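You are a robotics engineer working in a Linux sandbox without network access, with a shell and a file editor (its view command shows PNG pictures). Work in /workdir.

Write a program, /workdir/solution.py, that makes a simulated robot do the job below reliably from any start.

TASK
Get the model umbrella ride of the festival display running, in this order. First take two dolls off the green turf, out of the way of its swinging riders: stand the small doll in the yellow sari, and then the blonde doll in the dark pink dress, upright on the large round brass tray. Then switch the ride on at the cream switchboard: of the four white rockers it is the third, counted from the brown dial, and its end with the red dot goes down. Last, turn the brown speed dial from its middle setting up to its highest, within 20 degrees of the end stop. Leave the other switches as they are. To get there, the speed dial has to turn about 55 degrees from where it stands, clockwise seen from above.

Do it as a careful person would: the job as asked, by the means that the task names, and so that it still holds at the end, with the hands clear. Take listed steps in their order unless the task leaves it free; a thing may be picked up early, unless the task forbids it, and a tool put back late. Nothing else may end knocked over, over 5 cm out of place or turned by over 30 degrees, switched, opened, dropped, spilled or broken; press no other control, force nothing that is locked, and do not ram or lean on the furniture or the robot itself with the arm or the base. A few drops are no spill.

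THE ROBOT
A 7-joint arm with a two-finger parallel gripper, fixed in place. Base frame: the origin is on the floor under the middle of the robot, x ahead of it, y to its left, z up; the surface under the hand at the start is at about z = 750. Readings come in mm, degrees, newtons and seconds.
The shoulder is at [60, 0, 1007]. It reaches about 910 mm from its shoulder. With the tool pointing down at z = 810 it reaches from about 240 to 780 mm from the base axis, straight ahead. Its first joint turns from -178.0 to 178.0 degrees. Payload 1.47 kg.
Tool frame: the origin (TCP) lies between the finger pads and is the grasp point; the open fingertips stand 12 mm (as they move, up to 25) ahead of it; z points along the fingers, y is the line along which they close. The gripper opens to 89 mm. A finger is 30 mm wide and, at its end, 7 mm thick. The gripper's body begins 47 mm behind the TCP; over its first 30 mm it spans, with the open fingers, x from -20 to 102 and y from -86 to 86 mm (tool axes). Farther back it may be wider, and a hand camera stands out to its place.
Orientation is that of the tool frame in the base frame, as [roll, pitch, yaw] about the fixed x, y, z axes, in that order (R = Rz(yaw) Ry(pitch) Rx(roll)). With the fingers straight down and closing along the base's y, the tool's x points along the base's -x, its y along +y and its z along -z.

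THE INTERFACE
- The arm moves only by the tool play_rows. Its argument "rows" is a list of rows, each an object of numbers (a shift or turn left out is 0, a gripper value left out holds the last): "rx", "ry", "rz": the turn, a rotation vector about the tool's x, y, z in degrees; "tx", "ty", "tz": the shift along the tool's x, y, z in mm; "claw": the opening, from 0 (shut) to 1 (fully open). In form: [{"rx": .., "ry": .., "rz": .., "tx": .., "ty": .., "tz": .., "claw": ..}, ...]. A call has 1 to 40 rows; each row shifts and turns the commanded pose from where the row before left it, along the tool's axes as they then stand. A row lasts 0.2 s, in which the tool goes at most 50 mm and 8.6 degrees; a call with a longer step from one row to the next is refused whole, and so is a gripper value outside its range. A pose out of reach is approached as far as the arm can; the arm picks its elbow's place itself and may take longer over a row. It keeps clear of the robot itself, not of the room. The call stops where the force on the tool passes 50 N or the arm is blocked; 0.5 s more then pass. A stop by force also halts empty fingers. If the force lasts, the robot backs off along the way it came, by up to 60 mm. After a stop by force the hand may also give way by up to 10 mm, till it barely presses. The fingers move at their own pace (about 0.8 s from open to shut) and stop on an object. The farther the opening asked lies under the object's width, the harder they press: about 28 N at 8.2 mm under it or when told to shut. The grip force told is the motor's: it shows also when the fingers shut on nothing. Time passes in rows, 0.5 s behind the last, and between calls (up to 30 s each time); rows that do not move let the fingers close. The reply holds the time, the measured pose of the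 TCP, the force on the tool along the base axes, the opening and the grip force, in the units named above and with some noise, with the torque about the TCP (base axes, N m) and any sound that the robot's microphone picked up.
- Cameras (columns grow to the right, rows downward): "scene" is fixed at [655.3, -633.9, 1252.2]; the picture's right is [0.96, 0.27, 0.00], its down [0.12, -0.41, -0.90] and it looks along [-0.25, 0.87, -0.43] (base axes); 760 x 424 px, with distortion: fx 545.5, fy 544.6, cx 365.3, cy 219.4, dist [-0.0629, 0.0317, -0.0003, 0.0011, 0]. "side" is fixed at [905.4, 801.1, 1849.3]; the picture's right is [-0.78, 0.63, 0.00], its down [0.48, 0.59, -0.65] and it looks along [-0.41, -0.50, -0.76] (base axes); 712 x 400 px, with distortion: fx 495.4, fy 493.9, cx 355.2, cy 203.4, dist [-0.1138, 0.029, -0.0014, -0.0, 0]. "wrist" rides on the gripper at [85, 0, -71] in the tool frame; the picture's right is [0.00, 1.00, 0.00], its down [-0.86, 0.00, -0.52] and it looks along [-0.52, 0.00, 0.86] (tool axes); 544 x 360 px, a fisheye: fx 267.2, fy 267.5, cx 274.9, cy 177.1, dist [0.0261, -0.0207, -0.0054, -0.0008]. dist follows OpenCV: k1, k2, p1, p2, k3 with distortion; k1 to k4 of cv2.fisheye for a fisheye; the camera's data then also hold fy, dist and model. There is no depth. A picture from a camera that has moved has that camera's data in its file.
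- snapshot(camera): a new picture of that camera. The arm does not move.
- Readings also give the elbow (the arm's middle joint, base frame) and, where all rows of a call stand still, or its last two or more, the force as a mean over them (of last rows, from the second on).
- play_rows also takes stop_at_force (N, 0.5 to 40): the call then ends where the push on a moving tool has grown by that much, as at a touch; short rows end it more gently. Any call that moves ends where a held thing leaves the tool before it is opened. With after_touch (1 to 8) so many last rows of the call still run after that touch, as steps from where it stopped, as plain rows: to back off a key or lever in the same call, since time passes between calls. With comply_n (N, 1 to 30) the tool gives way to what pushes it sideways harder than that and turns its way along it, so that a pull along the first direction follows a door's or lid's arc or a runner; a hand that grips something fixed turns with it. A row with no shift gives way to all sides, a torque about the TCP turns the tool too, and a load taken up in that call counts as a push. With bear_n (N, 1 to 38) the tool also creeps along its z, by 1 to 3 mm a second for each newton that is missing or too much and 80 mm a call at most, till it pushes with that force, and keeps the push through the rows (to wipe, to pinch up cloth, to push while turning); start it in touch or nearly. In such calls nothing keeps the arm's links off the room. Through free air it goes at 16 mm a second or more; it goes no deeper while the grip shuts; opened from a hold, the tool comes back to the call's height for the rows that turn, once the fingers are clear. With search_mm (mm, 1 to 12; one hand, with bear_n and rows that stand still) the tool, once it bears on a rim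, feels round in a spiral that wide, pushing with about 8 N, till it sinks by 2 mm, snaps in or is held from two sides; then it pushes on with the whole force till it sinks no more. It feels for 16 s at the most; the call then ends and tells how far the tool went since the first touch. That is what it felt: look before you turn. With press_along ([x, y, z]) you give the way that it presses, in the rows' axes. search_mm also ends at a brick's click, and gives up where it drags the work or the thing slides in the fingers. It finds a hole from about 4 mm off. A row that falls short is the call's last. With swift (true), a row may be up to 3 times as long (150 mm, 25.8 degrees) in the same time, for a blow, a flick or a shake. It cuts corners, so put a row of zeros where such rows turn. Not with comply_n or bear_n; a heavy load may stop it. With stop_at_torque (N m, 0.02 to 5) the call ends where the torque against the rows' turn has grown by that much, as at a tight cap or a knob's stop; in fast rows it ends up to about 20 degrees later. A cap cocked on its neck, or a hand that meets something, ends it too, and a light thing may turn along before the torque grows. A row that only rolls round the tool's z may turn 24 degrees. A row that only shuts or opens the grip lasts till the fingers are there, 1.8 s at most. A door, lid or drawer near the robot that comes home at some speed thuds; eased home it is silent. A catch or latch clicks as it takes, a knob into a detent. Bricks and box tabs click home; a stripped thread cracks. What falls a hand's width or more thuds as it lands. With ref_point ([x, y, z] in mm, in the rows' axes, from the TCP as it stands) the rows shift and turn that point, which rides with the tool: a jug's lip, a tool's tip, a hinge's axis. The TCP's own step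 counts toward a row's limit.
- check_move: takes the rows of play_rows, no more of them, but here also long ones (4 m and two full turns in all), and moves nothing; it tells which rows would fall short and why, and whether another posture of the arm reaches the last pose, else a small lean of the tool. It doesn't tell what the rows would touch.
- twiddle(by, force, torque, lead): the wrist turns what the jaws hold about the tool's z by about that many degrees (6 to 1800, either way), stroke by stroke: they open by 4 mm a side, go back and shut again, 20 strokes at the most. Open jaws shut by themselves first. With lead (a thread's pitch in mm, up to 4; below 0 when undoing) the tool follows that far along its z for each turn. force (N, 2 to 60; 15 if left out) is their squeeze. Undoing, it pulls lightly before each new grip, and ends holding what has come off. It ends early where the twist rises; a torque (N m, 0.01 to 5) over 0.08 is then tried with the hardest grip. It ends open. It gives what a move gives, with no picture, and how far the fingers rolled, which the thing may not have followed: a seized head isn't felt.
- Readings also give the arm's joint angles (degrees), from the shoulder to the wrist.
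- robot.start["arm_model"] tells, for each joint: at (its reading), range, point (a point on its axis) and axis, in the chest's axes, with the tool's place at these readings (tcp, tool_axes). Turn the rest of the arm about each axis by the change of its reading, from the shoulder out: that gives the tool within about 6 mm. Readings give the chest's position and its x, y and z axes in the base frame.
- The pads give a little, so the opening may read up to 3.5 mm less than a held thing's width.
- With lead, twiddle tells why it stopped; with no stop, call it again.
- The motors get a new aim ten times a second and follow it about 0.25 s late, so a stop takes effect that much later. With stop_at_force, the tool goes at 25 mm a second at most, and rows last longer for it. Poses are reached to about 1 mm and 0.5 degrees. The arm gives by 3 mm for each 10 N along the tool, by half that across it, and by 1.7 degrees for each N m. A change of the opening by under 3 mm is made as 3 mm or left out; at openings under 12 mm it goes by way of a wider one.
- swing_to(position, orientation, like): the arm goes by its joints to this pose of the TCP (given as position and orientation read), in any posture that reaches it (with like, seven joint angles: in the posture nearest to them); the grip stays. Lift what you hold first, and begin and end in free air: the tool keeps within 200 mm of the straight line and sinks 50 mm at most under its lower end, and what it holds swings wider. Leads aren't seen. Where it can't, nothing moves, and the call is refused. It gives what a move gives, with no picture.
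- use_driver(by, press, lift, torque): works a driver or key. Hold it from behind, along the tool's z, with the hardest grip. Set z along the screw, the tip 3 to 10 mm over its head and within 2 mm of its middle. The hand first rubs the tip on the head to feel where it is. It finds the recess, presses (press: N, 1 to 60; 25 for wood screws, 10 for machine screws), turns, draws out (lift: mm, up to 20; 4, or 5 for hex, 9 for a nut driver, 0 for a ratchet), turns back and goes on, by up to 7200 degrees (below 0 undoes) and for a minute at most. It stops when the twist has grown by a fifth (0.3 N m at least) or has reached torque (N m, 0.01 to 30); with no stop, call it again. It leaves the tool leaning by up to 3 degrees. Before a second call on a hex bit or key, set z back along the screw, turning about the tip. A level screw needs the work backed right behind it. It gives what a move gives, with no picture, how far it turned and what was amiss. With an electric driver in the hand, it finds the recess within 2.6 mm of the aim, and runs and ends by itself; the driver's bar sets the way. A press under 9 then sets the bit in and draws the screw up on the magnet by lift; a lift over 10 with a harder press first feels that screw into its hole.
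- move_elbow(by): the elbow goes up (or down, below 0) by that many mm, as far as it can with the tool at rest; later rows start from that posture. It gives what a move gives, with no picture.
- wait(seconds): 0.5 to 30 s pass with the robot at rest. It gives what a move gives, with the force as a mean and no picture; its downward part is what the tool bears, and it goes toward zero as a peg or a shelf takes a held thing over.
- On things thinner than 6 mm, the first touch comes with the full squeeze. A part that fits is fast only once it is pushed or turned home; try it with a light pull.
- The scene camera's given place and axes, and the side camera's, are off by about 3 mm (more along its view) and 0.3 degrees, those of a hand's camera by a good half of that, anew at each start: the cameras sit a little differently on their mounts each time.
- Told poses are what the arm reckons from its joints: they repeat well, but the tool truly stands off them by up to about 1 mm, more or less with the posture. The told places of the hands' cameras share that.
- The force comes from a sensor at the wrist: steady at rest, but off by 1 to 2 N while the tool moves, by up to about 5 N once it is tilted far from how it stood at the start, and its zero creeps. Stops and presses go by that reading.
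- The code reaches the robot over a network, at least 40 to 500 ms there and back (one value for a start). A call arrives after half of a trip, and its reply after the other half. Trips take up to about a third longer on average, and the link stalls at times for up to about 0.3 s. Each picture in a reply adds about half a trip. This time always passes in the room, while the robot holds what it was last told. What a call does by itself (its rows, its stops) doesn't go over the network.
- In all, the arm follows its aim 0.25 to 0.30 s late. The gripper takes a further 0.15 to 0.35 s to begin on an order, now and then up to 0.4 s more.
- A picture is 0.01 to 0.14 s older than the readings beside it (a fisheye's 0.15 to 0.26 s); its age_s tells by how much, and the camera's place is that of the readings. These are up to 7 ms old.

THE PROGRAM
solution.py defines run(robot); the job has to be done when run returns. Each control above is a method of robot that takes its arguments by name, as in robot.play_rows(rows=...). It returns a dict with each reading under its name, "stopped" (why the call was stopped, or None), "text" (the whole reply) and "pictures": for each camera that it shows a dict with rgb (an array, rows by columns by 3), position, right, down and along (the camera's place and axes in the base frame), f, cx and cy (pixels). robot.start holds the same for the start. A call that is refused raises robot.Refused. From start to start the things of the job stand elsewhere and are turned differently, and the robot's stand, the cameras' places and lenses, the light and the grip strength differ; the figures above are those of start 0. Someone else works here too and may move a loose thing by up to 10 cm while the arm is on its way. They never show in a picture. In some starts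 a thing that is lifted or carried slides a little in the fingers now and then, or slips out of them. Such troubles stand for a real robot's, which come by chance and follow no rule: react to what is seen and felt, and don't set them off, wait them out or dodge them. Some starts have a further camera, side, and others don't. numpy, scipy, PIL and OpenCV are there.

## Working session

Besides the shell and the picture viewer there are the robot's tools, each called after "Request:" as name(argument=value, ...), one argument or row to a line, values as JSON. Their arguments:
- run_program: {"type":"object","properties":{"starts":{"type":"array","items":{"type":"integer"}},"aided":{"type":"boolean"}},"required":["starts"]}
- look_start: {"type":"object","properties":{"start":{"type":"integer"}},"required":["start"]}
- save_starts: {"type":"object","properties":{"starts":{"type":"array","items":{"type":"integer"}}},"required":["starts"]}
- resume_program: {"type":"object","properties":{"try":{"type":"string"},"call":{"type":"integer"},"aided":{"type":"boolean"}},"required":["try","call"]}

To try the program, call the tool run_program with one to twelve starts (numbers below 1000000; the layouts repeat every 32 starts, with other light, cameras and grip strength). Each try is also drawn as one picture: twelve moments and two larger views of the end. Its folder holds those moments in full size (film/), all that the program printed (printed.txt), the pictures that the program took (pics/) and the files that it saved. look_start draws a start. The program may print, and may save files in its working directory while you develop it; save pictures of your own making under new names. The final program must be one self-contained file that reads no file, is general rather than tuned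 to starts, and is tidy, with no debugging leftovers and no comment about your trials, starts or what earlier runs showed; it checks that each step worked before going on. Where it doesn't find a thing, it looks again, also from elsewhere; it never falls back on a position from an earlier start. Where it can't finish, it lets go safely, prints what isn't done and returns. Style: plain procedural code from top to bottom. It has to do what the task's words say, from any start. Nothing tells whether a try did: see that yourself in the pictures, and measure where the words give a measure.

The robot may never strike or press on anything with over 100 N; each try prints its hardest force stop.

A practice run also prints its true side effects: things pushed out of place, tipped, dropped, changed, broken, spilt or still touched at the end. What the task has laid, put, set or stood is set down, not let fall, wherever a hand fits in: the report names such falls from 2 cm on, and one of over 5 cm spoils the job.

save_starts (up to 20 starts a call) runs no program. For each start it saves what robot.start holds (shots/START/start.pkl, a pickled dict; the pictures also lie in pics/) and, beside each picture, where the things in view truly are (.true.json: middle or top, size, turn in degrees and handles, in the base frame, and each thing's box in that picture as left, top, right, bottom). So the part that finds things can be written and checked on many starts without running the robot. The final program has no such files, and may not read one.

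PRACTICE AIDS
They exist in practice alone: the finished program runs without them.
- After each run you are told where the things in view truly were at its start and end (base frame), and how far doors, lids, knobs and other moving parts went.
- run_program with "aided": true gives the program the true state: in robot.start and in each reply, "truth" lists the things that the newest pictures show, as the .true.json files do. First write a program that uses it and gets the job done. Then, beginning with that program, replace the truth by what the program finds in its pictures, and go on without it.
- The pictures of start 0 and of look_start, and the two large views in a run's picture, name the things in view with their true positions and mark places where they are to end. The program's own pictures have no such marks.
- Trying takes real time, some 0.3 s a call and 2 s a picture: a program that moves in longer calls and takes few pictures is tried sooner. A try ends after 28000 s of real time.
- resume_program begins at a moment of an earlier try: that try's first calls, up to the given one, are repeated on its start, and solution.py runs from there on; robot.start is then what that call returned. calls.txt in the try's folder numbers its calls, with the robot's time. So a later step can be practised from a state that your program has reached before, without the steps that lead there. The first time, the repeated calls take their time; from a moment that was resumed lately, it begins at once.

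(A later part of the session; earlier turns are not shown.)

Request:
run_program(
  starts=[0],
  aided=true,
)

```text
start 0: the program ran to its end; ended at 235 s after 154 calls; force stops 0; side effects: none; picture: runs/014_start0/film.png
truly, at the start (base frame, mm): yellow sari doll middle [690.0, 356.0, 841.0], turned -89.0 degrees; large brass tray middle [329.0, 372.0, 760.0], turned -178.0 degrees; blonde doll middle [664.0, 60.0, 842.0], turned 87.0 degrees; umbrella switch middle [574.0, 18.0, 802.0], turned to -0.0 degrees (shut 0.0, open 24.0); speed dial middle [575.0, -143.0, 813.0], turned to 60.0 degrees (shut 0.0, open 120.0); small potted plant middle [541.0, 236.0, 825.0], turned -90.0 degrees; swing switch middle [574.0, 65.0, 802.0], turned to -0.0 degrees (shut 0.0, open 24.0); carousel switch middle [574.0, -29.0, 802.0], turned to -0.0 degrees (shut 0.0, open 24.0); lights switch middle [576.0, -76.0, 802.0], turned to 24.0 degrees (shut 0.0, open 24.0); blonde doll's left arm middle [668.0, 82.0, 841.0], turned to 6.0 degrees (shut 0.0, open 130.0); blonde doll's right arm middle [680.0, 26.0, 851.0], turned to 62.0 degrees (shut 0.0, open 130.0); sponge middle [300.0, -190.0, 766.0]
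truly, at the end (base frame, mm): yellow sari doll middle [299.0, 416.0, 839.0], turned -82.0 degrees; large brass tray middle [329.0, 372.0, 760.0], turned -178.0 degrees; blonde doll middle [374.0, 348.0, 840.0], turned 145.0 degrees; umbrella switch middle [576.0, 18.0, 802.0], turned to 24.0 degrees (shut 0.0, open 24.0); speed dial middle [575.0, -143.0, 813.0], turned to 114.0 degrees (shut 0.0, open 120.0); lights switch middle [576.0, -76.0, 802.0], turned to 24.0 degrees (shut 0.0, open 24.0); carousel switch middle [574.0, -29.0, 802.0], turned to -0.0 degrees (shut 0.0, open 24.0); swing switch middle [574.0, 65.0, 802.0], turned to -0.0 degrees (shut 0.0, open 24.0)
truly, parts that move: umbrella switch turns from 0 (shut) to 24 (open) degrees: -0 at the start, -0 to 24 on the way, 24 at the end; speed dial turns from 0 (shut) to 120 (open) degrees: 60 at the start, 59.9 to 114 on the way, 114 at the end; swing switch turns from 0 (shut) to 24 (open) degrees: -0 at the start, -0 to -0 on the way, -0 at the end; carousel switch turns from 0 (shut) to 24 (open) degrees: -0 at the start, -0 to -0 on the way, -0 at the end; lights switch turns from 0 (shut) to 24 (open) degrees: 24 at the start, 24 to 24 on the way, 24 at the end; blonde doll's left arm turns from 0 (shut) to 130 (open) degrees: 6 at the start, 6 to 6 on the way, 6 at the end; blonde doll's right arm turns from 0 (shut) to 130 (open) degrees: 62 at the start, 61.9 to 62 on the way, 61.9 at the end; spray bottle trigger turns from 0 (shut) to 20 (open) degrees: -0 at the start, -0 to -0 on the way, -0 at the end
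```

```bash
cd /workdir; cat runs/014_start0/log.txt | cut -c1-170
```

```text
  28.4   find_tray -> [329.0, 373.0, 754.0]
  28.4   sighting -> pose([689. 358. 841.] y-91 t0 q1.82 tot12459) [ye 690,356,756 y-89 t0]
  28.4   sighting -> pose([664.  62. 841.] y86 t0 q2.08 tot16746) [bl 664,60,756 y87 t0]
  28.4 survey -> None tcp[621.0, -260.0, 1199.0] w88.8 g0.1 Fz-1.9 cpu7
  28.4     plan_grasp -> az-181 tilt40 [ye 690,356,756 y-89 t0]
  42.8     sighting -> pose([690. 359. 841.] y-93 t0 q1.70 tot6676) [ye 690,356,756 y-89 t0]
  45.9     sighting -> pose([690. 358. 841.] y-95 t0 q1.64 tot16175) [ye 690,356,756 y-89 t0]
  51.6   approach -> True tcp[691.0, 356.0, 888.0] w88.8 g0.0 Fz-1.0 [ye 690,356,756 y-89 t0]
  64.5   close_on -> True tcp[690.0, 356.0, 888.0] w33.9 g12.2 Fz1.2 [ye 691,357,755 y-88 t1]
  67.6 take -> True tcp[690.0, 356.0, 924.0] w33.6 g11.5 Fz-2.1 [ye 691,357,791 y-89 t1]
  75.6 carry -> True tcp[303.0, 408.0, 922.0] w33.6 g11.5 Fz-2.2 [ye 304,410,789 y-88 t1]
  76.8 find_tray -> [329.0, 373.0, 754.0]
  90.2   let_go -> None tcp[252.0, 408.0, 947.0] w88.3 g0.1 Fz-1.3
  90.2 set_down -> None tcp[252.0, 408.0, 947.0] w88.3 g0.1 Fz-1.3 [ye 299,416,754 y-82 t0]
  96.1   look_at -> view11
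 103.5   look_at -> view12
 103.5   sighting -> pose([298. 416. 839.] y-87 t0 q1.29 tot10328) [ye 299,416,754 y-82 t0]
 103.5 find_again -> None tcp[340.0, 207.0, 986.0] w88.3 g0.1 Fz0.2 [ye 299,416,754 y-82 t0]
 103.5     plan_grasp -> az-235 tilt20 [bl 664,60,756 y87 t0]
 112.7     sighting -> pose([664.  61. 841.] y88 t0 q1.81 tot7782) [bl 664,60,756 y87 t0]
 115.7     sighting -> pose([662.  58. 841.] y89 t0 q1.91 tot23525) [bl 664,60,756 y87 t0]
 121.0   approach -> True tcp[661.0, 50.0, 901.0] w88.3 g0.0 Fz-0.8 [bl 664,60,756 y87 t0]
 130.9   close_on -> True tcp[661.0, 51.0, 901.0] w58.4 g27.5 Fz-0.3 [bl 662,59,755 y87 t1]
 134.0 take -> True tcp[660.0, 51.0, 936.0] w58.4 g27.0 Fz-1.4 [bl 662,58,791 y87 t1]
 149.6 carry -> True tcp[377.0, 340.0, 936.0] w58.4 g27.3 Fz-1.5 [bl 371,345,790 y146 t1]
 150.7 find_tray -> [329.0, 370.0, 754.0]
 157.3   ! call101 stopped in row 20: the force on the tool changed by as much as was ask heard=None z=899.1 F=[-0.3, 0.1, -0.1] w=58.4 [ye 299,416,754 y-82 t0][bl 372,34
 163.3   let_go -> None tcp[351.0, 337.0, 975.0] w88.8 g0.1 Fz-0.7
 163.3 set_down -> None tcp[351.0, 337.0, 975.0] w88.8 g0.1 Fz-0.7 [bl 374,348,754 y145 t0]
 167.3   look_at -> view16
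 171.5   look_at -> view17
 171.5   sighting -> pose([373. 348. 839.] y145 t0 q0.84 tot7561) [bl 374,348,754 y145 t0]
 171.5 find_again -> None tcp[305.0, 181.0, 1030.0] w88.8 g0.1 Fz-1.0 [bl 374,348,754 y145 t0]
 178.6   look_at -> view18
 178.6   close_dial -> [576.1, -143.2, 818.0]
 178.6   find_marks -> [588.4, 19.8, 810.0]
 178.6 read_board -> [588.4, 19.8, 810.0]
 188.1   ! call122 stopped in row 11: the force on the tool changed by as much as was ask heard=None z=838.3 F=[-0.1, 0.2, -0.2] w=0.0 [ye 299,416,754 y-82 t0][bl 374,348
 191.5   ! call125 None heard=click z=833.1 F=[-1.3, -2.0, 8.1] w=0.0 [ye 299,416,754 y-82 t0][bl 374,348,754 y145 t0]
 195.4 press_rocker -> None tcp[594.0, 20.0, 902.0] w88.8 g0.1 Fz-0.7
 200.5   look_at -> view19
 203.3 ride_turns -> True
 209.9   look_at -> view22
 209.9   close_dial -> [577.0, -141.6, 818.0]
 209.9 read_dial -> 2.0
 228.5 twist_dial -> None tcp[570.0, -134.0, 890.0] w88.8 g0.0 Fz-0.8
 232.2   look_at -> view23
 232.2   close_dial -> [576.5, -141.4, 818.0]
 232.2 read_dial -> -54.0
 235.4 withdraw -> None tcp[475.0, -110.0, 1180.0] w88.8 g0.0 Fz-1.6
```

```bash
cd /workdir; ls; ls dev dev/src runs; wc -l dev/src/*.py; cat dev/build.sh
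```

```text
dev
pics
runs
shots
solution.py
start0
dev:
brief.sh
build.sh
carve.png
carve.py
crops.py
data.py
e1.py
e2.py
e3.py
e4.py
e5.py
e6.py
e7.py
fake.py
fit.py
fit_blonde.png
fit_sari.png
g.png
kin.py
lib.py
m_scene_0.png
m_scene_12.png
m_scene_6.png
m_side_0.png
m_side_12.png
m_side_6.png
m_wrist_0.png
m_wrist_12.png
m_wrist_6.png
mont.py
s.png
show.py
spy.py
src
t.png
t1.py
t2.py
t3.py
t4.py
t5.py
v1.py
v2.py
v_blonde.png
v_yellow.png

dev/src:
a_head.py
b_arm.py
c_see.py
d_plan.py
e_task.py

runs:
002_start0
003_start0
003_start13
004_start0
004_start5
005_start0
006_start0
007_start1
007_start11
008_start0
008_start5
009_start1
009_start2
009_start3
009_start4
009_start5
009_start6
010_start10
010_start12
010_start15
010_start17
010_start18
010_start8
010_start9
011_start5
012_start5
013_start5
014_start0
   71 dev/src/a_head.py
  185 dev/src/b_arm.py
  420 dev/src/c_see.py
  214 dev/src/d_plan.py
  412 dev/src/e_task.py
 1302 total
cd /workdir; cat dev/src/a_head.py dev/src/b_arm.py dev/src/c_see.py dev/src/d_plan.py dev/src/e_task.py "$@" > solution.py; python -m pyflakes solution.py 2>/dev/null; python -c "import ast;ast.parse(open('solution.py').read())"
```

```bash
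cd /workdir; cat dev/src/a_head.py dev/src/b_arm.py
```

```text
"""Clear two dolls onto the brass tray, switch the umbrella ride on and turn it up.

Lengths are in mm and angles in degrees, in the robot's base frame. Everything is
found with the wrist camera, by comparing its pictures with simple coloured models.
"""
from types import SimpleNamespace

import cv2
import numpy as np
from scipy import ndimage
from scipy.spatial.transform import Rotation

UP = np.array([0.0, 0.0, 1.0])
FULL_OPENING = 89.0
TRAVEL_Z = 1180.0
REACH = 940.0
STAND_OFF = 80.0
CARRY_LIFT = 36.0
DIAL_TURN = 54.0

# Places high up to look from: azimuth, distance from the shoulder and tilt of the fingers.
SWEEPS = [
    [(a, 430.0, 38.0) for a in (-45, -15, 15, 45)] + [(a, 620.0, 55.0) for a in (50, 25, 0, -25)],
    [(a, 540.0, 45.0) for a in (-55, -35, -10, 12, 38)] + [(a, 360.0, 28.0) for a in (65, 30, 0, -30)]]

TABLE_Z = 750.0
TURF_Z = 756.0
TRAY_Z, TRAY_RIM_Z, TRAY_RADIUS = 754.0, 770.0, 115.0
BOARD_Z, MARK_Z, DIAL_TOP_Z, DIAL_RADIUS = 798.0, 810.0, 818.0, 19.0
RIDE_RADIUS, SWING_RADIUS = 97.0, 140.0

CELL = 10.0
GRID_X = np.arange(100.0, 1151.0, CELL)
GRID_Y = np.arange(-900.0, 1001.0, CELL)
GRID_Z = np.arange(760.0, 1251.0, CELL)

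# Mean and spread of (red - green) / sum, (green - blue) / sum and log(sum).
COLOURS = {
    "any": ((0.08, 0.05, 5.9), (0.13, 0.10, 0.6)),
    "turf": ((-0.088, -0.002, 5.6), (0.016, 0.012, 0.3)),
    "marble": ((0.042, 0.032, 6.45), (0.014, 0.008, 0.2)),
    "brass": ((0.06, 0.125, 6.35), (0.025, 0.022, 0.2)),
    "glare": ((0.0, 0.03, 6.63), (0.018, 0.04, 0.06)),
    "white": ((0.018, -0.008, 6.55), (0.02, 0.018, 0.15)),
    "gold": ((0.082, 0.17, 6.0), (0.031, 0.037, 0.33)),
    "lime": ((0.029, 0.179, 6.1), (0.018, 0.024, 0.33)),
    "black": ((0.05, 0.05, 5.2), (0.05, 0.055, 0.5)),
    "red": ((0.324, -0.05, 5.7), (0.12, 0.044, 0.32)),
    "hair": ((0.045, 0.097, 6.34), (0.026, 0.024, 0.25)),
    "skin": ((0.04, 0.015, 6.3), (0.045, 0.03, 0.32)),
}

# Things as coloured balls (x, y, z above the foot, radius). A doll faces along its -y.
SARI_BALLS = [
    (0, 0, 20, 22, "black"), (0, 0, 42, 35, "red"), (0, -1, 51, 38, "gold"),
    (5, 0, 76, 33, "gold"), (3, -6, 100, 22, "gold"), (3, 0, 125, 13, "red"),
    (-16, -3, 123, 10, "skin"), (7, -3, 154, 12, "black"), (8, 2, 152, 15, "lime"),
    (10, 6, 125, 14, "lime"), (19, 7, 100, 16, "lime")]
BLONDE_BALLS = [
    (-8, 2, 145, 30, "hair"), (-11, -8, 142, 24, "skin"), (-33, -10, 166, 7, "red"),
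    (23, 12, 135, 10, "hair"), (27, 12, 116, 10, "hair"), (28, 12, 97, 11, "hair"),
    (26, 11, 80, 9, "hair"), (-1, 21, 115, 10, "hair"), (-1, 21, 97, 7, "hair"),
    (-4, 0, 96, 18, "red"), (-2, -2, 74, 18, "red"), (-1, -1, 47, 29, "red"),
    (-10, 0, 10, 11, "red"), (10, 0, 10, 11, "red"),
    (-31, -15, 98, 8, "skin"), (-38, -30, 94, 7, "skin"), (-42, -44, 90, 7, "skin")]
CANOPY_BALLS = [(0, 0, 290, 45, "white")] + [
    (51 * np.cos(a), 51 * np.sin(a), 265, 28, "white") for a in np.arange(8) * np.pi / 4]


class Trouble(Exception):
    """A step could not be done or did not work."""
# ---------------------------------------------------------------- geometry

def heading(angle):
    """Level unit vector at this azimuth."""
    return np.array([np.cos(np.radians(angle)), np.sin(np.radians(angle)), 0.0])


def bearing(vector):
    return np.degrees(np.arctan2(vector[1], vector[0]))


def wrap(angle):
    return (angle + 180.0) % 360.0 - 180.0


def about(axis, angle):
    return Rotation.from_rotvec(np.asarray(axis) * np.radians(angle)).as_matrix()


def tool_axes(azimuth, tilt):
    """Fingers leaning from straight down toward the azimuth, closing level, camera on top."""
    out, t = heading(azimuth), np.radians(tilt)
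    z = out * np.sin(t) - UP * np.cos(t)
    x = out * np.cos(t) + UP * np.sin(t)
    return np.column_stack([x, np.cross(z, x), z])


def interpolate(poses, step, turn):
    """Poses along the straight pieces between poses, at most step mm and turn degrees apart."""
    path = []
    for (p0, r0), (p1, r1) in zip(poses, poses[1:]):
        twist = Rotation.from_matrix(r0.T @ r1).as_rotvec()
        count = max(np.linalg.norm(p1 - p0) / step, np.degrees(np.linalg.norm(twist)) / turn)
        count = max(int(np.ceil(count)), 1)
        shares = np.arange(1, count + 1) / count
        turns = Rotation.from_rotvec(np.outer(shares, twist)).as_matrix()
        path += [(p0 + s * (p1 - p0), r0 @ m) for s, m in zip(shares, turns)]
    return path


# ---------------------------------------------------------------- arm model

def fingertip(opening):
    """How far the fingertips stand ahead of the TCP."""
    return 25.0 - 13.0 * (opening / FULL_OPENING) ** 2


def forward(ctx, joints):
    """Joint points, joint axes, TCP and tool axes for an array of postures."""
    model = ctx.robot.start["arm_model"]
    angles = np.radians(joints - np.array(model["at"]))
    turn = np.broadcast_to(ctx.chest_axes, (len(joints), 3, 3))
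    shift = np.broadcast_to(ctx.chest, (len(joints), 3))
    points, axes = [], []
    for k, (point, axis) in enumerate(zip(np.array(model["point"]), np.array(model["axis"]))):
        points.append(turn @ point + shift)
        axes.append(turn @ axis)
        turn = turn @ Rotation.from_rotvec(np.outer(angles[:, k], axis)).as_matrix()
        shift = points[-1] - turn @ point
    tcp = turn @ np.array(model["tcp"]) + shift
    return np.stack(points, 1), np.stack(axes, 1), tcp, turn @ np.array(model["tool_axes"]).T


def inverse(ctx, joints, places, axes, rounds):
    """Postures near joints that reach the poses, and how far (mm) each falls short."""
    low, high = np.array(ctx.robot.start["arm_model"]["range"]).T
    lever = 200.0
    for k in range(rounds + 1):
        points, hinges, tcp, turn = forward(ctx, joints)
        twist = Rotation.from_matrix(axes @ turn.transpose(0, 2, 1)).as_rotvec()
        miss = np.hstack([places - tcp, lever * twist])
        if k == rounds:
            break
        jac = np.concatenate([np.cross(hinges, tcp[:, None] - points), lever * hinges], 2)
        gram = jac.transpose(0, 2, 1) @ jac + 100.0 * np.eye(6)
        change = np.degrees(jac @ np.linalg.solve(gram, miss[..., None]))[..., 0]
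        change /= np.maximum(np.abs(change).max(1, keepdims=True) / 15.0, 1.0)
        joints = np.clip(joints + change, low + 4, high - 4)
    return joints, np.linalg.norm(miss, axis=1)


def easy_postures(ctx, places, axes):
    """Elbow-up postures for the poses, and how far each falls short."""
    wrists = places - 250.0 * axes[:, :, 2] - ctx.shoulder
    seeds = np.tile([0.0, 0.0, 0.0, 100.0, 0.0, 60.0, 0.0], (len(places), 1))
    seeds[:, 0] = bearing(wrists.T)
    seeds[:, 6] = wrap(seeds[:, 0] - bearing(axes[:, :, 1].T) - 90.0)
    return inverse(ctx, seeds, places, axes, 30)


def trace(ctx, joints, paths):
    """Follow each path from its posture: the postures on the way and the worst shortfall."""
    postures, short = [joints], np.zeros(len(paths))
    for k in range(max(map(len, paths))):
        poses = [path[min(k, len(path) - 1)] for path in paths]
        joints, miss = inverse(ctx, joints, np.array([p for p, _ in poses]),
                               np.array([r for _, r in poses]), 4)
        postures.append(joints)
        short = np.maximum(short, miss)
    return np.stack(postures, 1), short


# ---------------------------------------------------------------- moving

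def note(ctx, reply):
    """Keep the readings of a reply."""
    ctx.place = np.array(reply["position"], float)
    ctx.axes = Rotation.from_euler("xyz", reply["orientation"], degrees=True).as_matrix()
    ctx.joints = np.array(reply["joint angles"], float)
    ctx.opening = reply["gripper_width"]
    ctx.squeeze = reply["grasp_force"]
    ctx.force = np.array(reply["wrist_force"], float)
    ctx.reply = reply
    return reply


def rows_through(start, path):
    rows = []
    for (p0, r0), (p1, r1) in zip([start] + path, path):
        twist = Rotation.from_matrix(r0.T @ r1).as_rotvec(degrees=True)
        values = np.concatenate([r0.T @ (p1 - p0), twist])
        rows.append(dict(zip(("tx", "ty", "tz", "rx", "ry", "rz"), values.round(3).tolist())))
    return rows


def can_move(ctx, poses):
    """Whether the robot itself says that it can go through the poses from here."""
    start = (ctx.place, ctx.axes)
    rows = rows_through(start, interpolate([start] + poses, 150.0, 25.0))
    reply = ctx.robot.check_move(rows=rows[:40])
    return "row" not in str(reply.get("would fall short", ""))


def move(ctx, poses, step=40.0, turn=7.0, **options):
    """Go straight through the poses; returns why the robot stopped early, or None."""
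    start = (ctx.place, ctx.axes)
    rows = rows_through(start, interpolate([start] + poses, step, turn))
    for k in range(0, len(rows), 40):
        if note(ctx, ctx.robot.play_rows(rows=rows[k:k + 40], **options))["stopped"]:
            return ctx.reply["stopped"]
    return None


def go(ctx, poses, step=40.0, turn=7.0):
    """A move through free air that has to arrive."""
    stopped = move(ctx, poses, step, turn)
    if stopped or np.linalg.norm(ctx.place - poses[-1][0]) > 8.0:
        raise Trouble(f"the arm did not get to {poses[-1][0].round()} ({stopped})")


def swing(ctx, place, axes, posture=None):
    """Go by the joints to a pose high above the table."""
    if posture is None:
        posture = easy_postures(ctx, place[None], axes[None])[0][0]
    angles = Rotation.from_matrix(axes).as_euler("xyz", degrees=True)
    try:
        note(ctx, ctx.robot.swing_to(position=place.tolist(), orientation=angles.tolist(),
                                     like=posture.tolist()))
    except ctx.robot.Refused as refusal:
        raise Trouble(f"no way to {place.round()} ({refusal})")
    if ctx.reply["stopped"]:
        raise Trouble(f"stopped on the way to {place.round()} ({ctx.reply['stopped']})")


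def grip(ctx, opening):
    claw = float(np.clip(opening / FULL_OPENING, 0.0, 1.0))
    note(ctx, ctx.robot.play_rows(rows=[{"claw": claw}, {}]))


def rest(ctx, seconds=0.5):
    return note(ctx, ctx.robot.wait(seconds=seconds))


def connect(robot):
    ctx = SimpleNamespace(robot=robot, gains=np.ones(3))
    ctx.chest = np.array(robot.start["chest position"], float)
    ctx.chest_axes = np.array(robot.start["chest axes"], float).T
    ctx.shoulder = ctx.chest + ctx.chest_axes @ robot.start["arm_model"]["point"][1]
    note(ctx, robot.start)
    lens = robot.start["pictures"]["wrist"]
    ctx.camera = (np.array(lens["position"]) - ctx.place) @ ctx.axes
    ctx.camera_axes = ctx.axes.T @ np.array([lens["right"], lens["down"], lens["along"]]).T
    return ctx
```

```bash
cd /workdir; cat dev/src/c_see.py
```

```text
# ---------------------------------------------------------------- pictures

def lens_radius(picture, angle):
    k, square = picture["dist"], angle * angle
    return angle * (1 + square * (k[0] + square * (k[1] + square * (k[2] + square * k[3]))))


def project(view, points):
    """Picture columns and rows of points."""
    x, y, z = np.moveaxis((points - view.eye).astype(np.float32) @ view.frame, -1, 0)
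    across = np.hypot(x, y) + 1e-6
    scale = lens_radius(view.lens, np.minimum(np.arctan2(across, z), 1.5)) / across
    return (view.lens["cx"] + view.lens["f"] * scale * x,
            view.lens["cy"] + view.lens["fy"] * scale * y)


def pixel_index(view, points):
    """Flat index of the pixel that shows each point; a border pixel if none does."""
    u, v = project(view, points)
    height, width = view.valid.shape
    return np.clip(v + 0.5, 0, height - 1).astype(int) * width \
        + np.clip(u + 0.5, 0, width - 1).astype(int)


def sample(view, image, points):
    """The image's values at a 2-D array of points, and whether the view shows them."""
    u, v = project(view, points)
    values = cv2.remap(image, u.astype(np.float32), v.astype(np.float32), cv2.INTER_LINEAR)
    return values, view.valid.ravel()[pixel_index(view, points)]


def make_view(ctx, picture):
    """A wrist picture with its rays and a mask that leaves out the hand and the lens's rim."""
    frame = np.array([picture["right"], picture["down"], picture["along"]], np.float32).T
    view = SimpleNamespace(lens=picture, eye=np.array(picture["position"], float), frame=frame)
    rows, columns = np.indices(picture["rgb"].shape[:2], np.float32)
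    x, y = (columns - picture["cx"]) / picture["f"], (rows - picture["cy"]) / picture["fy"]
    radius, angles = np.hypot(x, y) + 1e-6, np.linspace(0.0, 1.4, 100)
    angle = np.interp(radius, lens_radius(picture, angles), angles).astype(np.float32)
    view.rays = np.dstack([x / radius * np.sin(angle), y / radius * np.sin(angle),
                           np.cos(angle)]) @ frame.T
    valid = np.zeros(radius.shape, np.uint8)
    valid[1:-22, 1:-1] = radius[1:-22, 1:-1] < 1.04
    half, tip = ctx.opening / 2, fingertip(ctx.opening)
    finger = [(half - 2, tip), (half + 9, tip), (half - 2, tip - 45), (half + 20, tip - 45)]
    link = [(half, tip - 43), (half + 22, tip - 43), (0, -62), (0.6 * half + 62, -66)]
    for side in (-1, 1):
        for outline in (finger, link):
            corners = np.array([(x, side * y, z) for x in (-16, 16) for y, z in outline])
            pixels = np.column_stack(project(view, ctx.place + corners @ ctx.axes.T))
            cv2.fillConvexPoly(valid, cv2.convexHull(pixels.round().astype(np.int32)), 0)
    view.valid = valid > 0
    view.colour = colour_features(picture["rgb"], ctx.gains)
    return view


def colour_features(rgb, gains):
    smooth = cv2.GaussianBlur(rgb.astype(np.float32), (0, 0), 0.8)
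    r, g, b = np.moveaxis(np.minimum(smooth * np.float32(gains), 255.0), -1, 0)
    total = r + g + b + 30.0
    return np.dstack([(r - g) / total, (g - b) / total, np.log(total)])


def balance_white(ctx, views):
    """Take the camera's colour cast out, going by the turf."""
    pixels = np.vstack([cv2.blur(view.lens["rgb"], (5, 5))[view.valid] for view in views])
    r, g, b = pixels.T.astype(float)
    turf = (g > 1.15 * r) & (b > 1.1 * r) & (b < 1.25 * g) & (g > 25)
    if turf.sum() > 5000:
        median = np.median(pixels[turf], 0)
        ctx.gains = np.array([0.72, 1.0, 1.02]) * median[1] / median
        for view in views:
            view.colour = colour_features(view.lens["rgb"], ctx.gains)


def likeness(colour, name):
    """Density of these colours under the named colour's (heavy-tailed) distribution."""
    mean, spread = np.float32(COLOURS[name])
    return (1 + (((colour - mean) / spread) ** 2).sum(-1) / 8) ** -5.5 / spread.prod()


def level_points(xs, ys, z):
    return np.dstack([*np.meshgrid(xs, ys, indexing="ij"), np.full((len(xs), len(ys)), z)])


def top_view(views, images, points):
    """Mean of the views' images on a level grid of points, and how many views show each."""
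    total, count = 0.0, 0.0
    for view, image in zip(views, images):
        values, shown = sample(view, image.astype(np.float32), points)
        total, count = total + values * shown, count + shown
    return total / np.maximum(count, 1), count


def ring_mean(values, count, inner, outer):
    """Mean of the values seen in a ring (radii in cells) round each cell, and the share seen."""
    span = np.arange(-int(outer), int(outer) + 1)
    radius = np.hypot(span, span[:, None])
    ring = ((radius >= inner) & (radius <= outer)).astype(float)
    seen = np.minimum(count, 1.0)
    total, share = (cv2.filter2D(image, -1, ring / ring.sum(), borderType=cv2.BORDER_CONSTANT)
                    for image in (values * seen, seen))
    return total / np.maximum(share, 0.05), share


def peak(points, score):
    best = np.unravel_index(np.argmax(score), score.shape)
    return points[best], score[best]


# ---------------------------------------------------------------- turf and tray

def cell_of(points):
    return (np.clip((points[..., 0] - GRID_X[0]) / CELL + 0.5, 0, len(GRID_X) - 1).astype(int),
            np.clip((points[..., 1] - GRID_Y[0]) / CELL + 0.5, 0, len(GRID_Y) - 1).astype(int))


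def in_reach(ctx, points):
    return np.linalg.norm(points[..., :2] - ctx.shoulder[:2], axis=-1) < REACH


def map_turf(views):
    """The grid cells that the turf covers."""
    green = [likeness(v.colour, "turf") > 3 * likeness(v.colour, "any") for v in views]
    share, _ = top_view(views, green, level_points(GRID_X, GRID_Y, TURF_Z))
    labels, _ = ndimage.label(ndimage.binary_opening(share > 0.5, np.ones((2, 2))))
    patches = ((labels > 0) & (np.bincount(labels.ravel())[labels] >= 25)).astype(np.uint8)
    if not patches.any():
        raise Trouble("the turf is not to be seen")
    return cv2.fillConvexPoly(patches, cv2.convexHull(cv2.findNonZero(patches)), 1) > 0


def find_tray(views):
    """Middle of the tray: a yellow rim of the right size with nothing yellow round it."""
    step = 3.0
    points = level_points(np.arange(50.0, 900.0, step), np.arange(-800.0, 900.0, step), TRAY_RIM_Z)
    yellow = [np.clip((view.colour[..., 1] - 0.05) / 0.06, 0, 1) for view in views]
    share, count = top_view(views, yellow, points)
    inside, seen = ring_mean(share, count, (TRAY_RADIUS - 14) / step, TRAY_RADIUS / step)
    outside, _ = ring_mean(share, count, (TRAY_RADIUS + 2) / step, (TRAY_RADIUS + 16) / step)
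    middle, contrast = peak(points, (inside - outside) * np.minimum(seen / 0.4, 1))
    return np.array([*middle[:2], TRAY_Z]) if contrast > 0.4 else None


def over_tray(ctx, points, margin=0.0):
    return np.linalg.norm(points[..., :2] - ctx.tray[:2], axis=-1) < TRAY_RADIUS + margin


def ground_height(ctx, points):
    return np.where(over_tray(ctx, points), TRAY_Z,
                    np.where(ctx.turf[cell_of(points)], TURF_Z, TABLE_Z))


def ground_hits(view):
    """Where each pixel's ray meets the table."""
    length = (TURF_Z - view.eye[2]) / np.minimum(view.rays[..., 2], -0.01)
    return view.eye + view.rays * length[..., None]


def ground_likeness(ctx, view):
    """Density of each pixel's colour if it shows the bare turf, table or tray."""
    hits = ground_hits(view)
    inland = ndimage.binary_erosion(ctx.turf, iterations=2, border_value=1)[cell_of(hits)]
    bare = np.maximum(likeness(view.colour, "marble"), likeness(view.colour, "glare"))
    bare = likeness(view.colour, "turf") + bare * ~inland
    return bare + likeness(view.colour, "brass") * over_tray(ctx, hits, 15.0)


# ---------------------------------------------------------------- ball models

def make_skin(balls, spacing):
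    """Points spread over the outside of a heap of balls."""
    centres, radii = np.array([b[:3] for b in balls], float), np.array([b[3] for b in balls], float)
    parts = []
    for k, (centre, radius) in enumerate(zip(centres, radii)):
        count = max(int(4 * np.pi * (radius / spacing) ** 2), 8)
        z, turn = (2 * np.arange(count) + 1) / count - 1, np.arange(count) * 2.39996
        normals = np.column_stack([np.sqrt(1 - z * z) * np.cos(turn),
                                   np.sqrt(1 - z * z) * np.sin(turn), z])
        parts.append(np.column_stack([centre + radius * normals, normals,
                                      np.full((count, 2), [4 * np.pi * radius ** 2 / count, k])]))
    rows = np.vstack(parts).astype(np.float32)
    tangents = ((centres - rows[:, None, :3]) ** 2).sum(-1) - radii ** 2
    outside = tangents.min(1) > -0.1
    rows, names = rows[outside], sorted({b[4] for b in balls})
    return SimpleNamespace(
        points=rows[:, :3], normals=rows[:, 3:6], areas=rows[:, 6], names=names,
        colours=np.array([names.index(balls[int(k)][4]) for k in rows[:, 7]]),
        to_centres=(centres - rows[:, None, :3]).transpose(0, 2, 1).astype(np.float32),
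        tangents=np.sqrt(np.maximum(tangents[outside], 0.0)).astype(np.float32))


def colour_odds(ctx, view, names):
    """For each named colour and pixel: log odds that it shows that colour, not the scene."""
    other = likeness(view.colour, "any")
    scene = 0.4 * other + 0.6 * ground_likeness(ctx, view)
    odds = [np.log((0.8 * likeness(view.colour, name) + 0.2 * other) / scene) for name in names]
    return (np.clip(odds, -2.5, 2.5) * view.valid).reshape(len(names), -1).astype(np.float32)


def match(evidence, skin, places, turns):
    """For each pose of a skin: the odds summed over the pixels it covers, and their number."""
    total, pixels = np.zeros(len(places)), np.zeros(len(places))
    for first in range(0, len(places), 1000):
        part = slice(first, first + 1000)
        points = np.einsum("pij,mj->mpi", turns[part], skin.points, optimize=True) + places[part]
        for view, odds in evidence:
            eyes = np.einsum("pji,pj->pi", turns[part], view.eye - places[part])
            sight = eyes.astype(np.float32) - skin.points[:, None]
            distance = np.linalg.norm(sight, axis=-1)
            sight /= distance[..., None]
            hidden = (sight @ skin.to_centres > skin.tangents[:, None]).any(-1)
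            index = pixel_index(view, points)
            size = (sight @ skin.normals[..., None])[..., 0] * skin.areas[:, None] \
                * (view.lens["f"] / distance) ** 2 * (view.valid.ravel()[index] & ~hidden)
            total[part] += (size * odds[skin.colours[:, None], index]).sum(0)
            pixels[part] += size.sum(0)
    return total, pixels


def fitness(total, pixels):
    """Mean odds over a model's pixels, marked down where these are few."""
    return total / (pixels + 300.0)


def resting(ctx, skin, middles, turns, hub):
    """Foot points of models that rest on the ground with their hub point over these middles."""
    places = middles - turns @ hub
    places[:, 2] = ground_height(ctx, middles)
    tipped = turns[:, 2, 2] < 0.999
    places[tipped, 2] -= (turns[tipped, 2] @ skin.points.T).min(1)
    return places


def climb(ctx, evidence, skin, middles, turns, hub, free, steps):
    """Improve poses by shifting and turning them (upright only, unless free) in finer steps."""
    spins = np.eye(3) if free else UP[None]
    moves = np.vstack([np.eye(6)[:2], np.hstack([0 * spins, spins])])
    moves = np.vstack([np.zeros(6), moves, -moves])
    for step in steps:
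        spun = Rotation.from_rotvec(moves[:, 3:] * 2.0 * step, degrees=True).as_matrix()
        for _ in range(8):
            new_middles = (middles[:, None] + step * moves[:, :3]).reshape(-1, 3)
            new_turns = (turns[:, None] @ spun).reshape(-1, 3, 3)
            total, pixels = match(evidence, skin, resting(ctx, skin, new_middles, new_turns, hub),
                                  new_turns)
            choice = total.reshape(len(middles), -1).argmax(1)
            best = choice + len(moves) * np.arange(len(middles))
            middles, turns = new_middles[best], new_turns[best]
            if not choice.any():
                break
    return middles, turns, total[best], pixels[best]


def leaders(middles, scores, count, apart):
    """Indices of the best poses, no more than three of them at one spot."""
    chosen = []
    for k in np.argsort(-scores)[:2000]:
        if (np.linalg.norm(middles[chosen] - middles[k], axis=-1) < apart).sum() < 3:
            chosen.append(k)
        if len(chosen) == count:
            break
    return chosen


def locate(ctx, views, balls, spots, lying=False):
    """The pose near the spots in which a model best explains the views."""
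    rough, fine = make_skin(balls, 14.0), make_skin(balls, 5.0)
    evidence = [(view, colour_odds(ctx, view, rough.names)) for view in views]
    hub = np.array([0.0, 0.0, 75.0])
    if lying:
        kinds = [about(UP, a) @ about([0, 1, 0], 95.0) @ about(UP, b)
                 for a in range(0, 360, 24) for b in range(0, 360, 90)]
    else:
        kinds = [about(UP, a) for a in range(0, 360, 60)]
    if len(spots) * len(kinds) > 6000:
        heights = np.array([15.0, 35.0]) if lying else np.array([b[2] for b in balls], float)
        probes = spots[:, None] + heights[:, None] * UP
        index = [pixel_index(view, probes) for view in views]
        total = sum(odds.max(0)[i].sum(1) for (_, odds), i in zip(evidence, index))
        shown = sum(view.valid.ravel()[i].sum(1) for view, i in zip(views, index))
        spots = spots[np.argsort(-total / (shown + len(heights) / 2))[:max(6000 // len(kinds), 250)]]
    middles, turns = np.repeat(spots, len(kinds), 0), np.tile(kinds, (len(spots), 1, 1))
    scores = fitness(*match(evidence, rough, resting(ctx, rough, middles, turns, hub), turns))
    best = leaders(middles, scores, 15, 40.0)
    middles, turns, total, pixels = climb(ctx, evidence, rough, middles[best], turns[best],
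                                          hub, lying, (8.0, 4.0))
    spot = middles[np.argmax(fitness(total, pixels))]
    near = np.flatnonzero(np.linalg.norm(middles - spot, axis=1) < 40.0)
    turns = (turns[near[np.argsort(-total[near])[:2]], None]
             @ np.array([about(UP, a) for a in (0, 90, 180, 270)])).reshape(-1, 3, 3)
    middles = np.tile(spot, (len(turns), 1))
    middles, turns, total, pixels = climb(ctx, evidence, fine, middles, turns, hub, lying, (6.0, 3.0))
    best = [np.argmax(total)]
    middles, turns, total, pixels = climb(ctx, evidence, fine, middles[best], turns[best],
                                          hub, lying, (1.5, 0.7))
    return SimpleNamespace(place=resting(ctx, fine, middles, turns, hub)[0], turn=turns[0],
                           total=total[0], fitness=fitness(total, pixels)[0], pixels=pixels[0])


def spots_near(ctx, middle, radius):
    """Ground points within reach round a middle."""
    points = level_points(np.arange(150.0, 1050.0, 14.0), np.arange(-850.0, 950.0, 14.0), TURF_Z)
    close = np.linalg.norm(points[..., :2] - middle[:2], axis=-1) < radius
    return points[close & in_reach(ctx, points)]


# ---------------------------------------------------------------- switchboard

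def brownness(view):
    return (view.colour[..., 0] > 0.075) & (view.colour[..., 2] < 6.25)


def paleness(view):
    return (np.abs(view.colour[..., :2] - 0.015).max(-1) < 0.05) & (view.colour[..., 2] > 6.1)


def find_dial(ctx, views, xs, ys):
    """Middle of the dial's top: a brown disc on a pale face, somewhere on this grid."""
    step = xs[1] - xs[0]
    points = level_points(xs, ys, DIAL_TOP_Z - 6.0)
    brown, count = top_view(views, [brownness(view) for view in views], points)
    pale, _ = top_view(views, [paleness(view) for view in views], points)
    disc, seen = ring_mean(brown, count, 0.0, DIAL_RADIUS / step)
    ring, around = ring_mean(pale, count, (DIAL_RADIUS + 2) / step, (DIAL_RADIUS + 15) / step)
    middle, score = peak(points, disc * ring * (seen > 0.95) * (around > 0.5)
                         * ctx.turf[cell_of(points)])
    return np.array([*middle[:2], DIAL_TOP_Z]) if score > 0.35 else None


def board_points(dial, direction, along, across, z):
    """Points at these distances from the dial, along the row of rockers and to its left."""
    return np.array([*dial[:2], z]) + along[:, None, None] * heading(direction) \
        + across[None, :, None] * heading(direction + 90.0)


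def find_row(views, dial):
    """Azimuth from the dial in which the pale board runs on."""
    pale = [paleness(view) for view in views]
    across = np.array([-80.0, -70.0, -40.0, -20.0, 20.0, 40.0, 70.0, 80.0])
    directions = np.arange(-180.0, 180.0, 2.0)
    points = np.vstack([board_points(dial, d, np.arange(40.0, 231.0, 10.0), across, BOARD_Z)
                        for d in directions])
    share = top_view(views, pale, points)[0].reshape(len(directions), -1, len(across)).mean(1)
    return directions[np.argmax(share @ np.where(np.abs(across) < 50.0, 1.0, -0.5))]


def find_marks(view, dial, direction):
    """The four rockers' red marks, counted from the dial, or None."""
    points = board_points(dial, direction, np.arange(30.0, 250.0, 0.5),
                          np.arange(-35.0, 35.0, 0.5), MARK_Z)
    rgb, shown = sample(view, view.lens["rgb"].astype(np.float32), points)
    red = cv2.GaussianBlur(rgb @ np.float32([1.0, -1.6, 0.6]), (0, 0), sigmaX=2.0, sigmaY=4.0)
    around = np.max([np.roll(red, shift, axis) for axis, far in ((0, 18), (1, 10))
                     for shift in (-far, far)], 0)
    dash = (red - around) * ndimage.binary_erosion(shown, iterations=20)
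    tops = np.argwhere(dash == ndimage.maximum_filter(dash, size=(50, 140)))
    tops = tops[np.argsort(-dash[tuple(tops.T)])[:4]]
    tops = tops[np.argsort(tops[:, 0])]
    marks = points[tuple(tops.T)]
    if len(marks) < 4 or dash[tuple(tops.T)].min() < 2.5:
        return None
    pitches, sides = np.diff(marks @ heading(direction)), marks @ heading(direction + 90.0)
    return marks if np.ptp(pitches) < 6.0 and np.ptp(sides) < 14.0 else None


def read_pointer(view, dial):
    """Azimuth of the white line on the dial's top, or None."""
    angles = np.arange(-180.0, 180.0, 1.0)
    shifts = level_points(np.arange(-2.0, 2.1), np.arange(-2.0, 2.1), 0.0).reshape(-1, 3)
    spokes = np.arange(4.0, 15.0)[:, None, None] * np.array([heading(a) for a in angles])
    light, shown = sample(view, view.colour[..., 2].copy(), dial + spokes)
    light = ndimage.gaussian_filter1d(light.mean(0), 4.0, mode="wrap")
    if not shown.all() or light.max() - np.median(light) < 0.15:
        return None
    return angles[np.argmax(light)]


# ---------------------------------------------------------------- obstacles

def covered(view, balls):
    """The pixels that look at any of the balls (x, y, z, radius)."""
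    mask = np.zeros(view.valid.shape, bool)
    for *centre, radius in balls:
        way = centre - view.eye
        mask |= view.rays @ way > np.sqrt(max(way @ way - radius ** 2, 0.0))
    return mask


def map_heights(ctx, views, known):
    """Heights of what stands about, apart from the tray and the known balls.

    Space in front of bare turf or table is empty. What is left of it counts as an
    obstacle if it reaches down to the ground, or if it is green like a leaf.
    """
    voxels = np.stack(np.meshgrid(GRID_X, GRID_Y, GRID_Z, indexing="ij"), -1).astype(np.float32)
    near_turf = ndimage.distance_transform_edt(~ctx.turf, sampling=CELL) < 265.0
    edge = ndimage.morphological_gradient(ctx.turf.astype(np.uint8), size=5) > 0
    left = np.flatnonzero(np.broadcast_to(near_turf[..., None], voxels.shape[:3]))
    filled, leafy = np.zeros((2, voxels[..., 0].size), int)
    for view in views:
        bare = ground_likeness(ctx, view) > 0.5 * likeness(view.colour, "any")
        bare |= ndimage.binary_closing(bare, np.ones((7, 7))) & edge[cell_of(ground_hits(view))]
        bare = ndimage.binary_opening(bare & view.valid, np.ones((5, 5)))
        bare = ndimage.binary_erosion(bare, iterations=2)
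        other = ~bare & ndimage.binary_erosion(view.valid, iterations=5) \
            & ~covered(view, known + [0, 0, 0, 12]) & ~over_tray(ctx, ground_hits(view), 15.0)
        leaf = other & (view.colour[..., 0] < -0.03) & (view.colour[..., 1] > 0.06)
        index = pixel_index(view, voxels.reshape(-1, 3)[left])
        filled[left] += other.ravel()[index]
        leafy[left] += leaf.ravel()[index]
        left = left[~bare.ravel()[index]]
    unknown = np.zeros(len(filled), bool)
    unknown[left] = True
    unknown, filled, leafy = (a.reshape(voxels.shape[:3]) for a in (unknown, filled, leafy))
    standing = np.logical_and.accumulate(unknown, axis=2) & (filled >= 2)
    leaves = unknown & (leafy >= 2) & (2 * leafy >= filled)
    return ndimage.grey_opening(np.where(standing | leaves, GRID_Z, 0.0).max(2), size=(2, 2))
```

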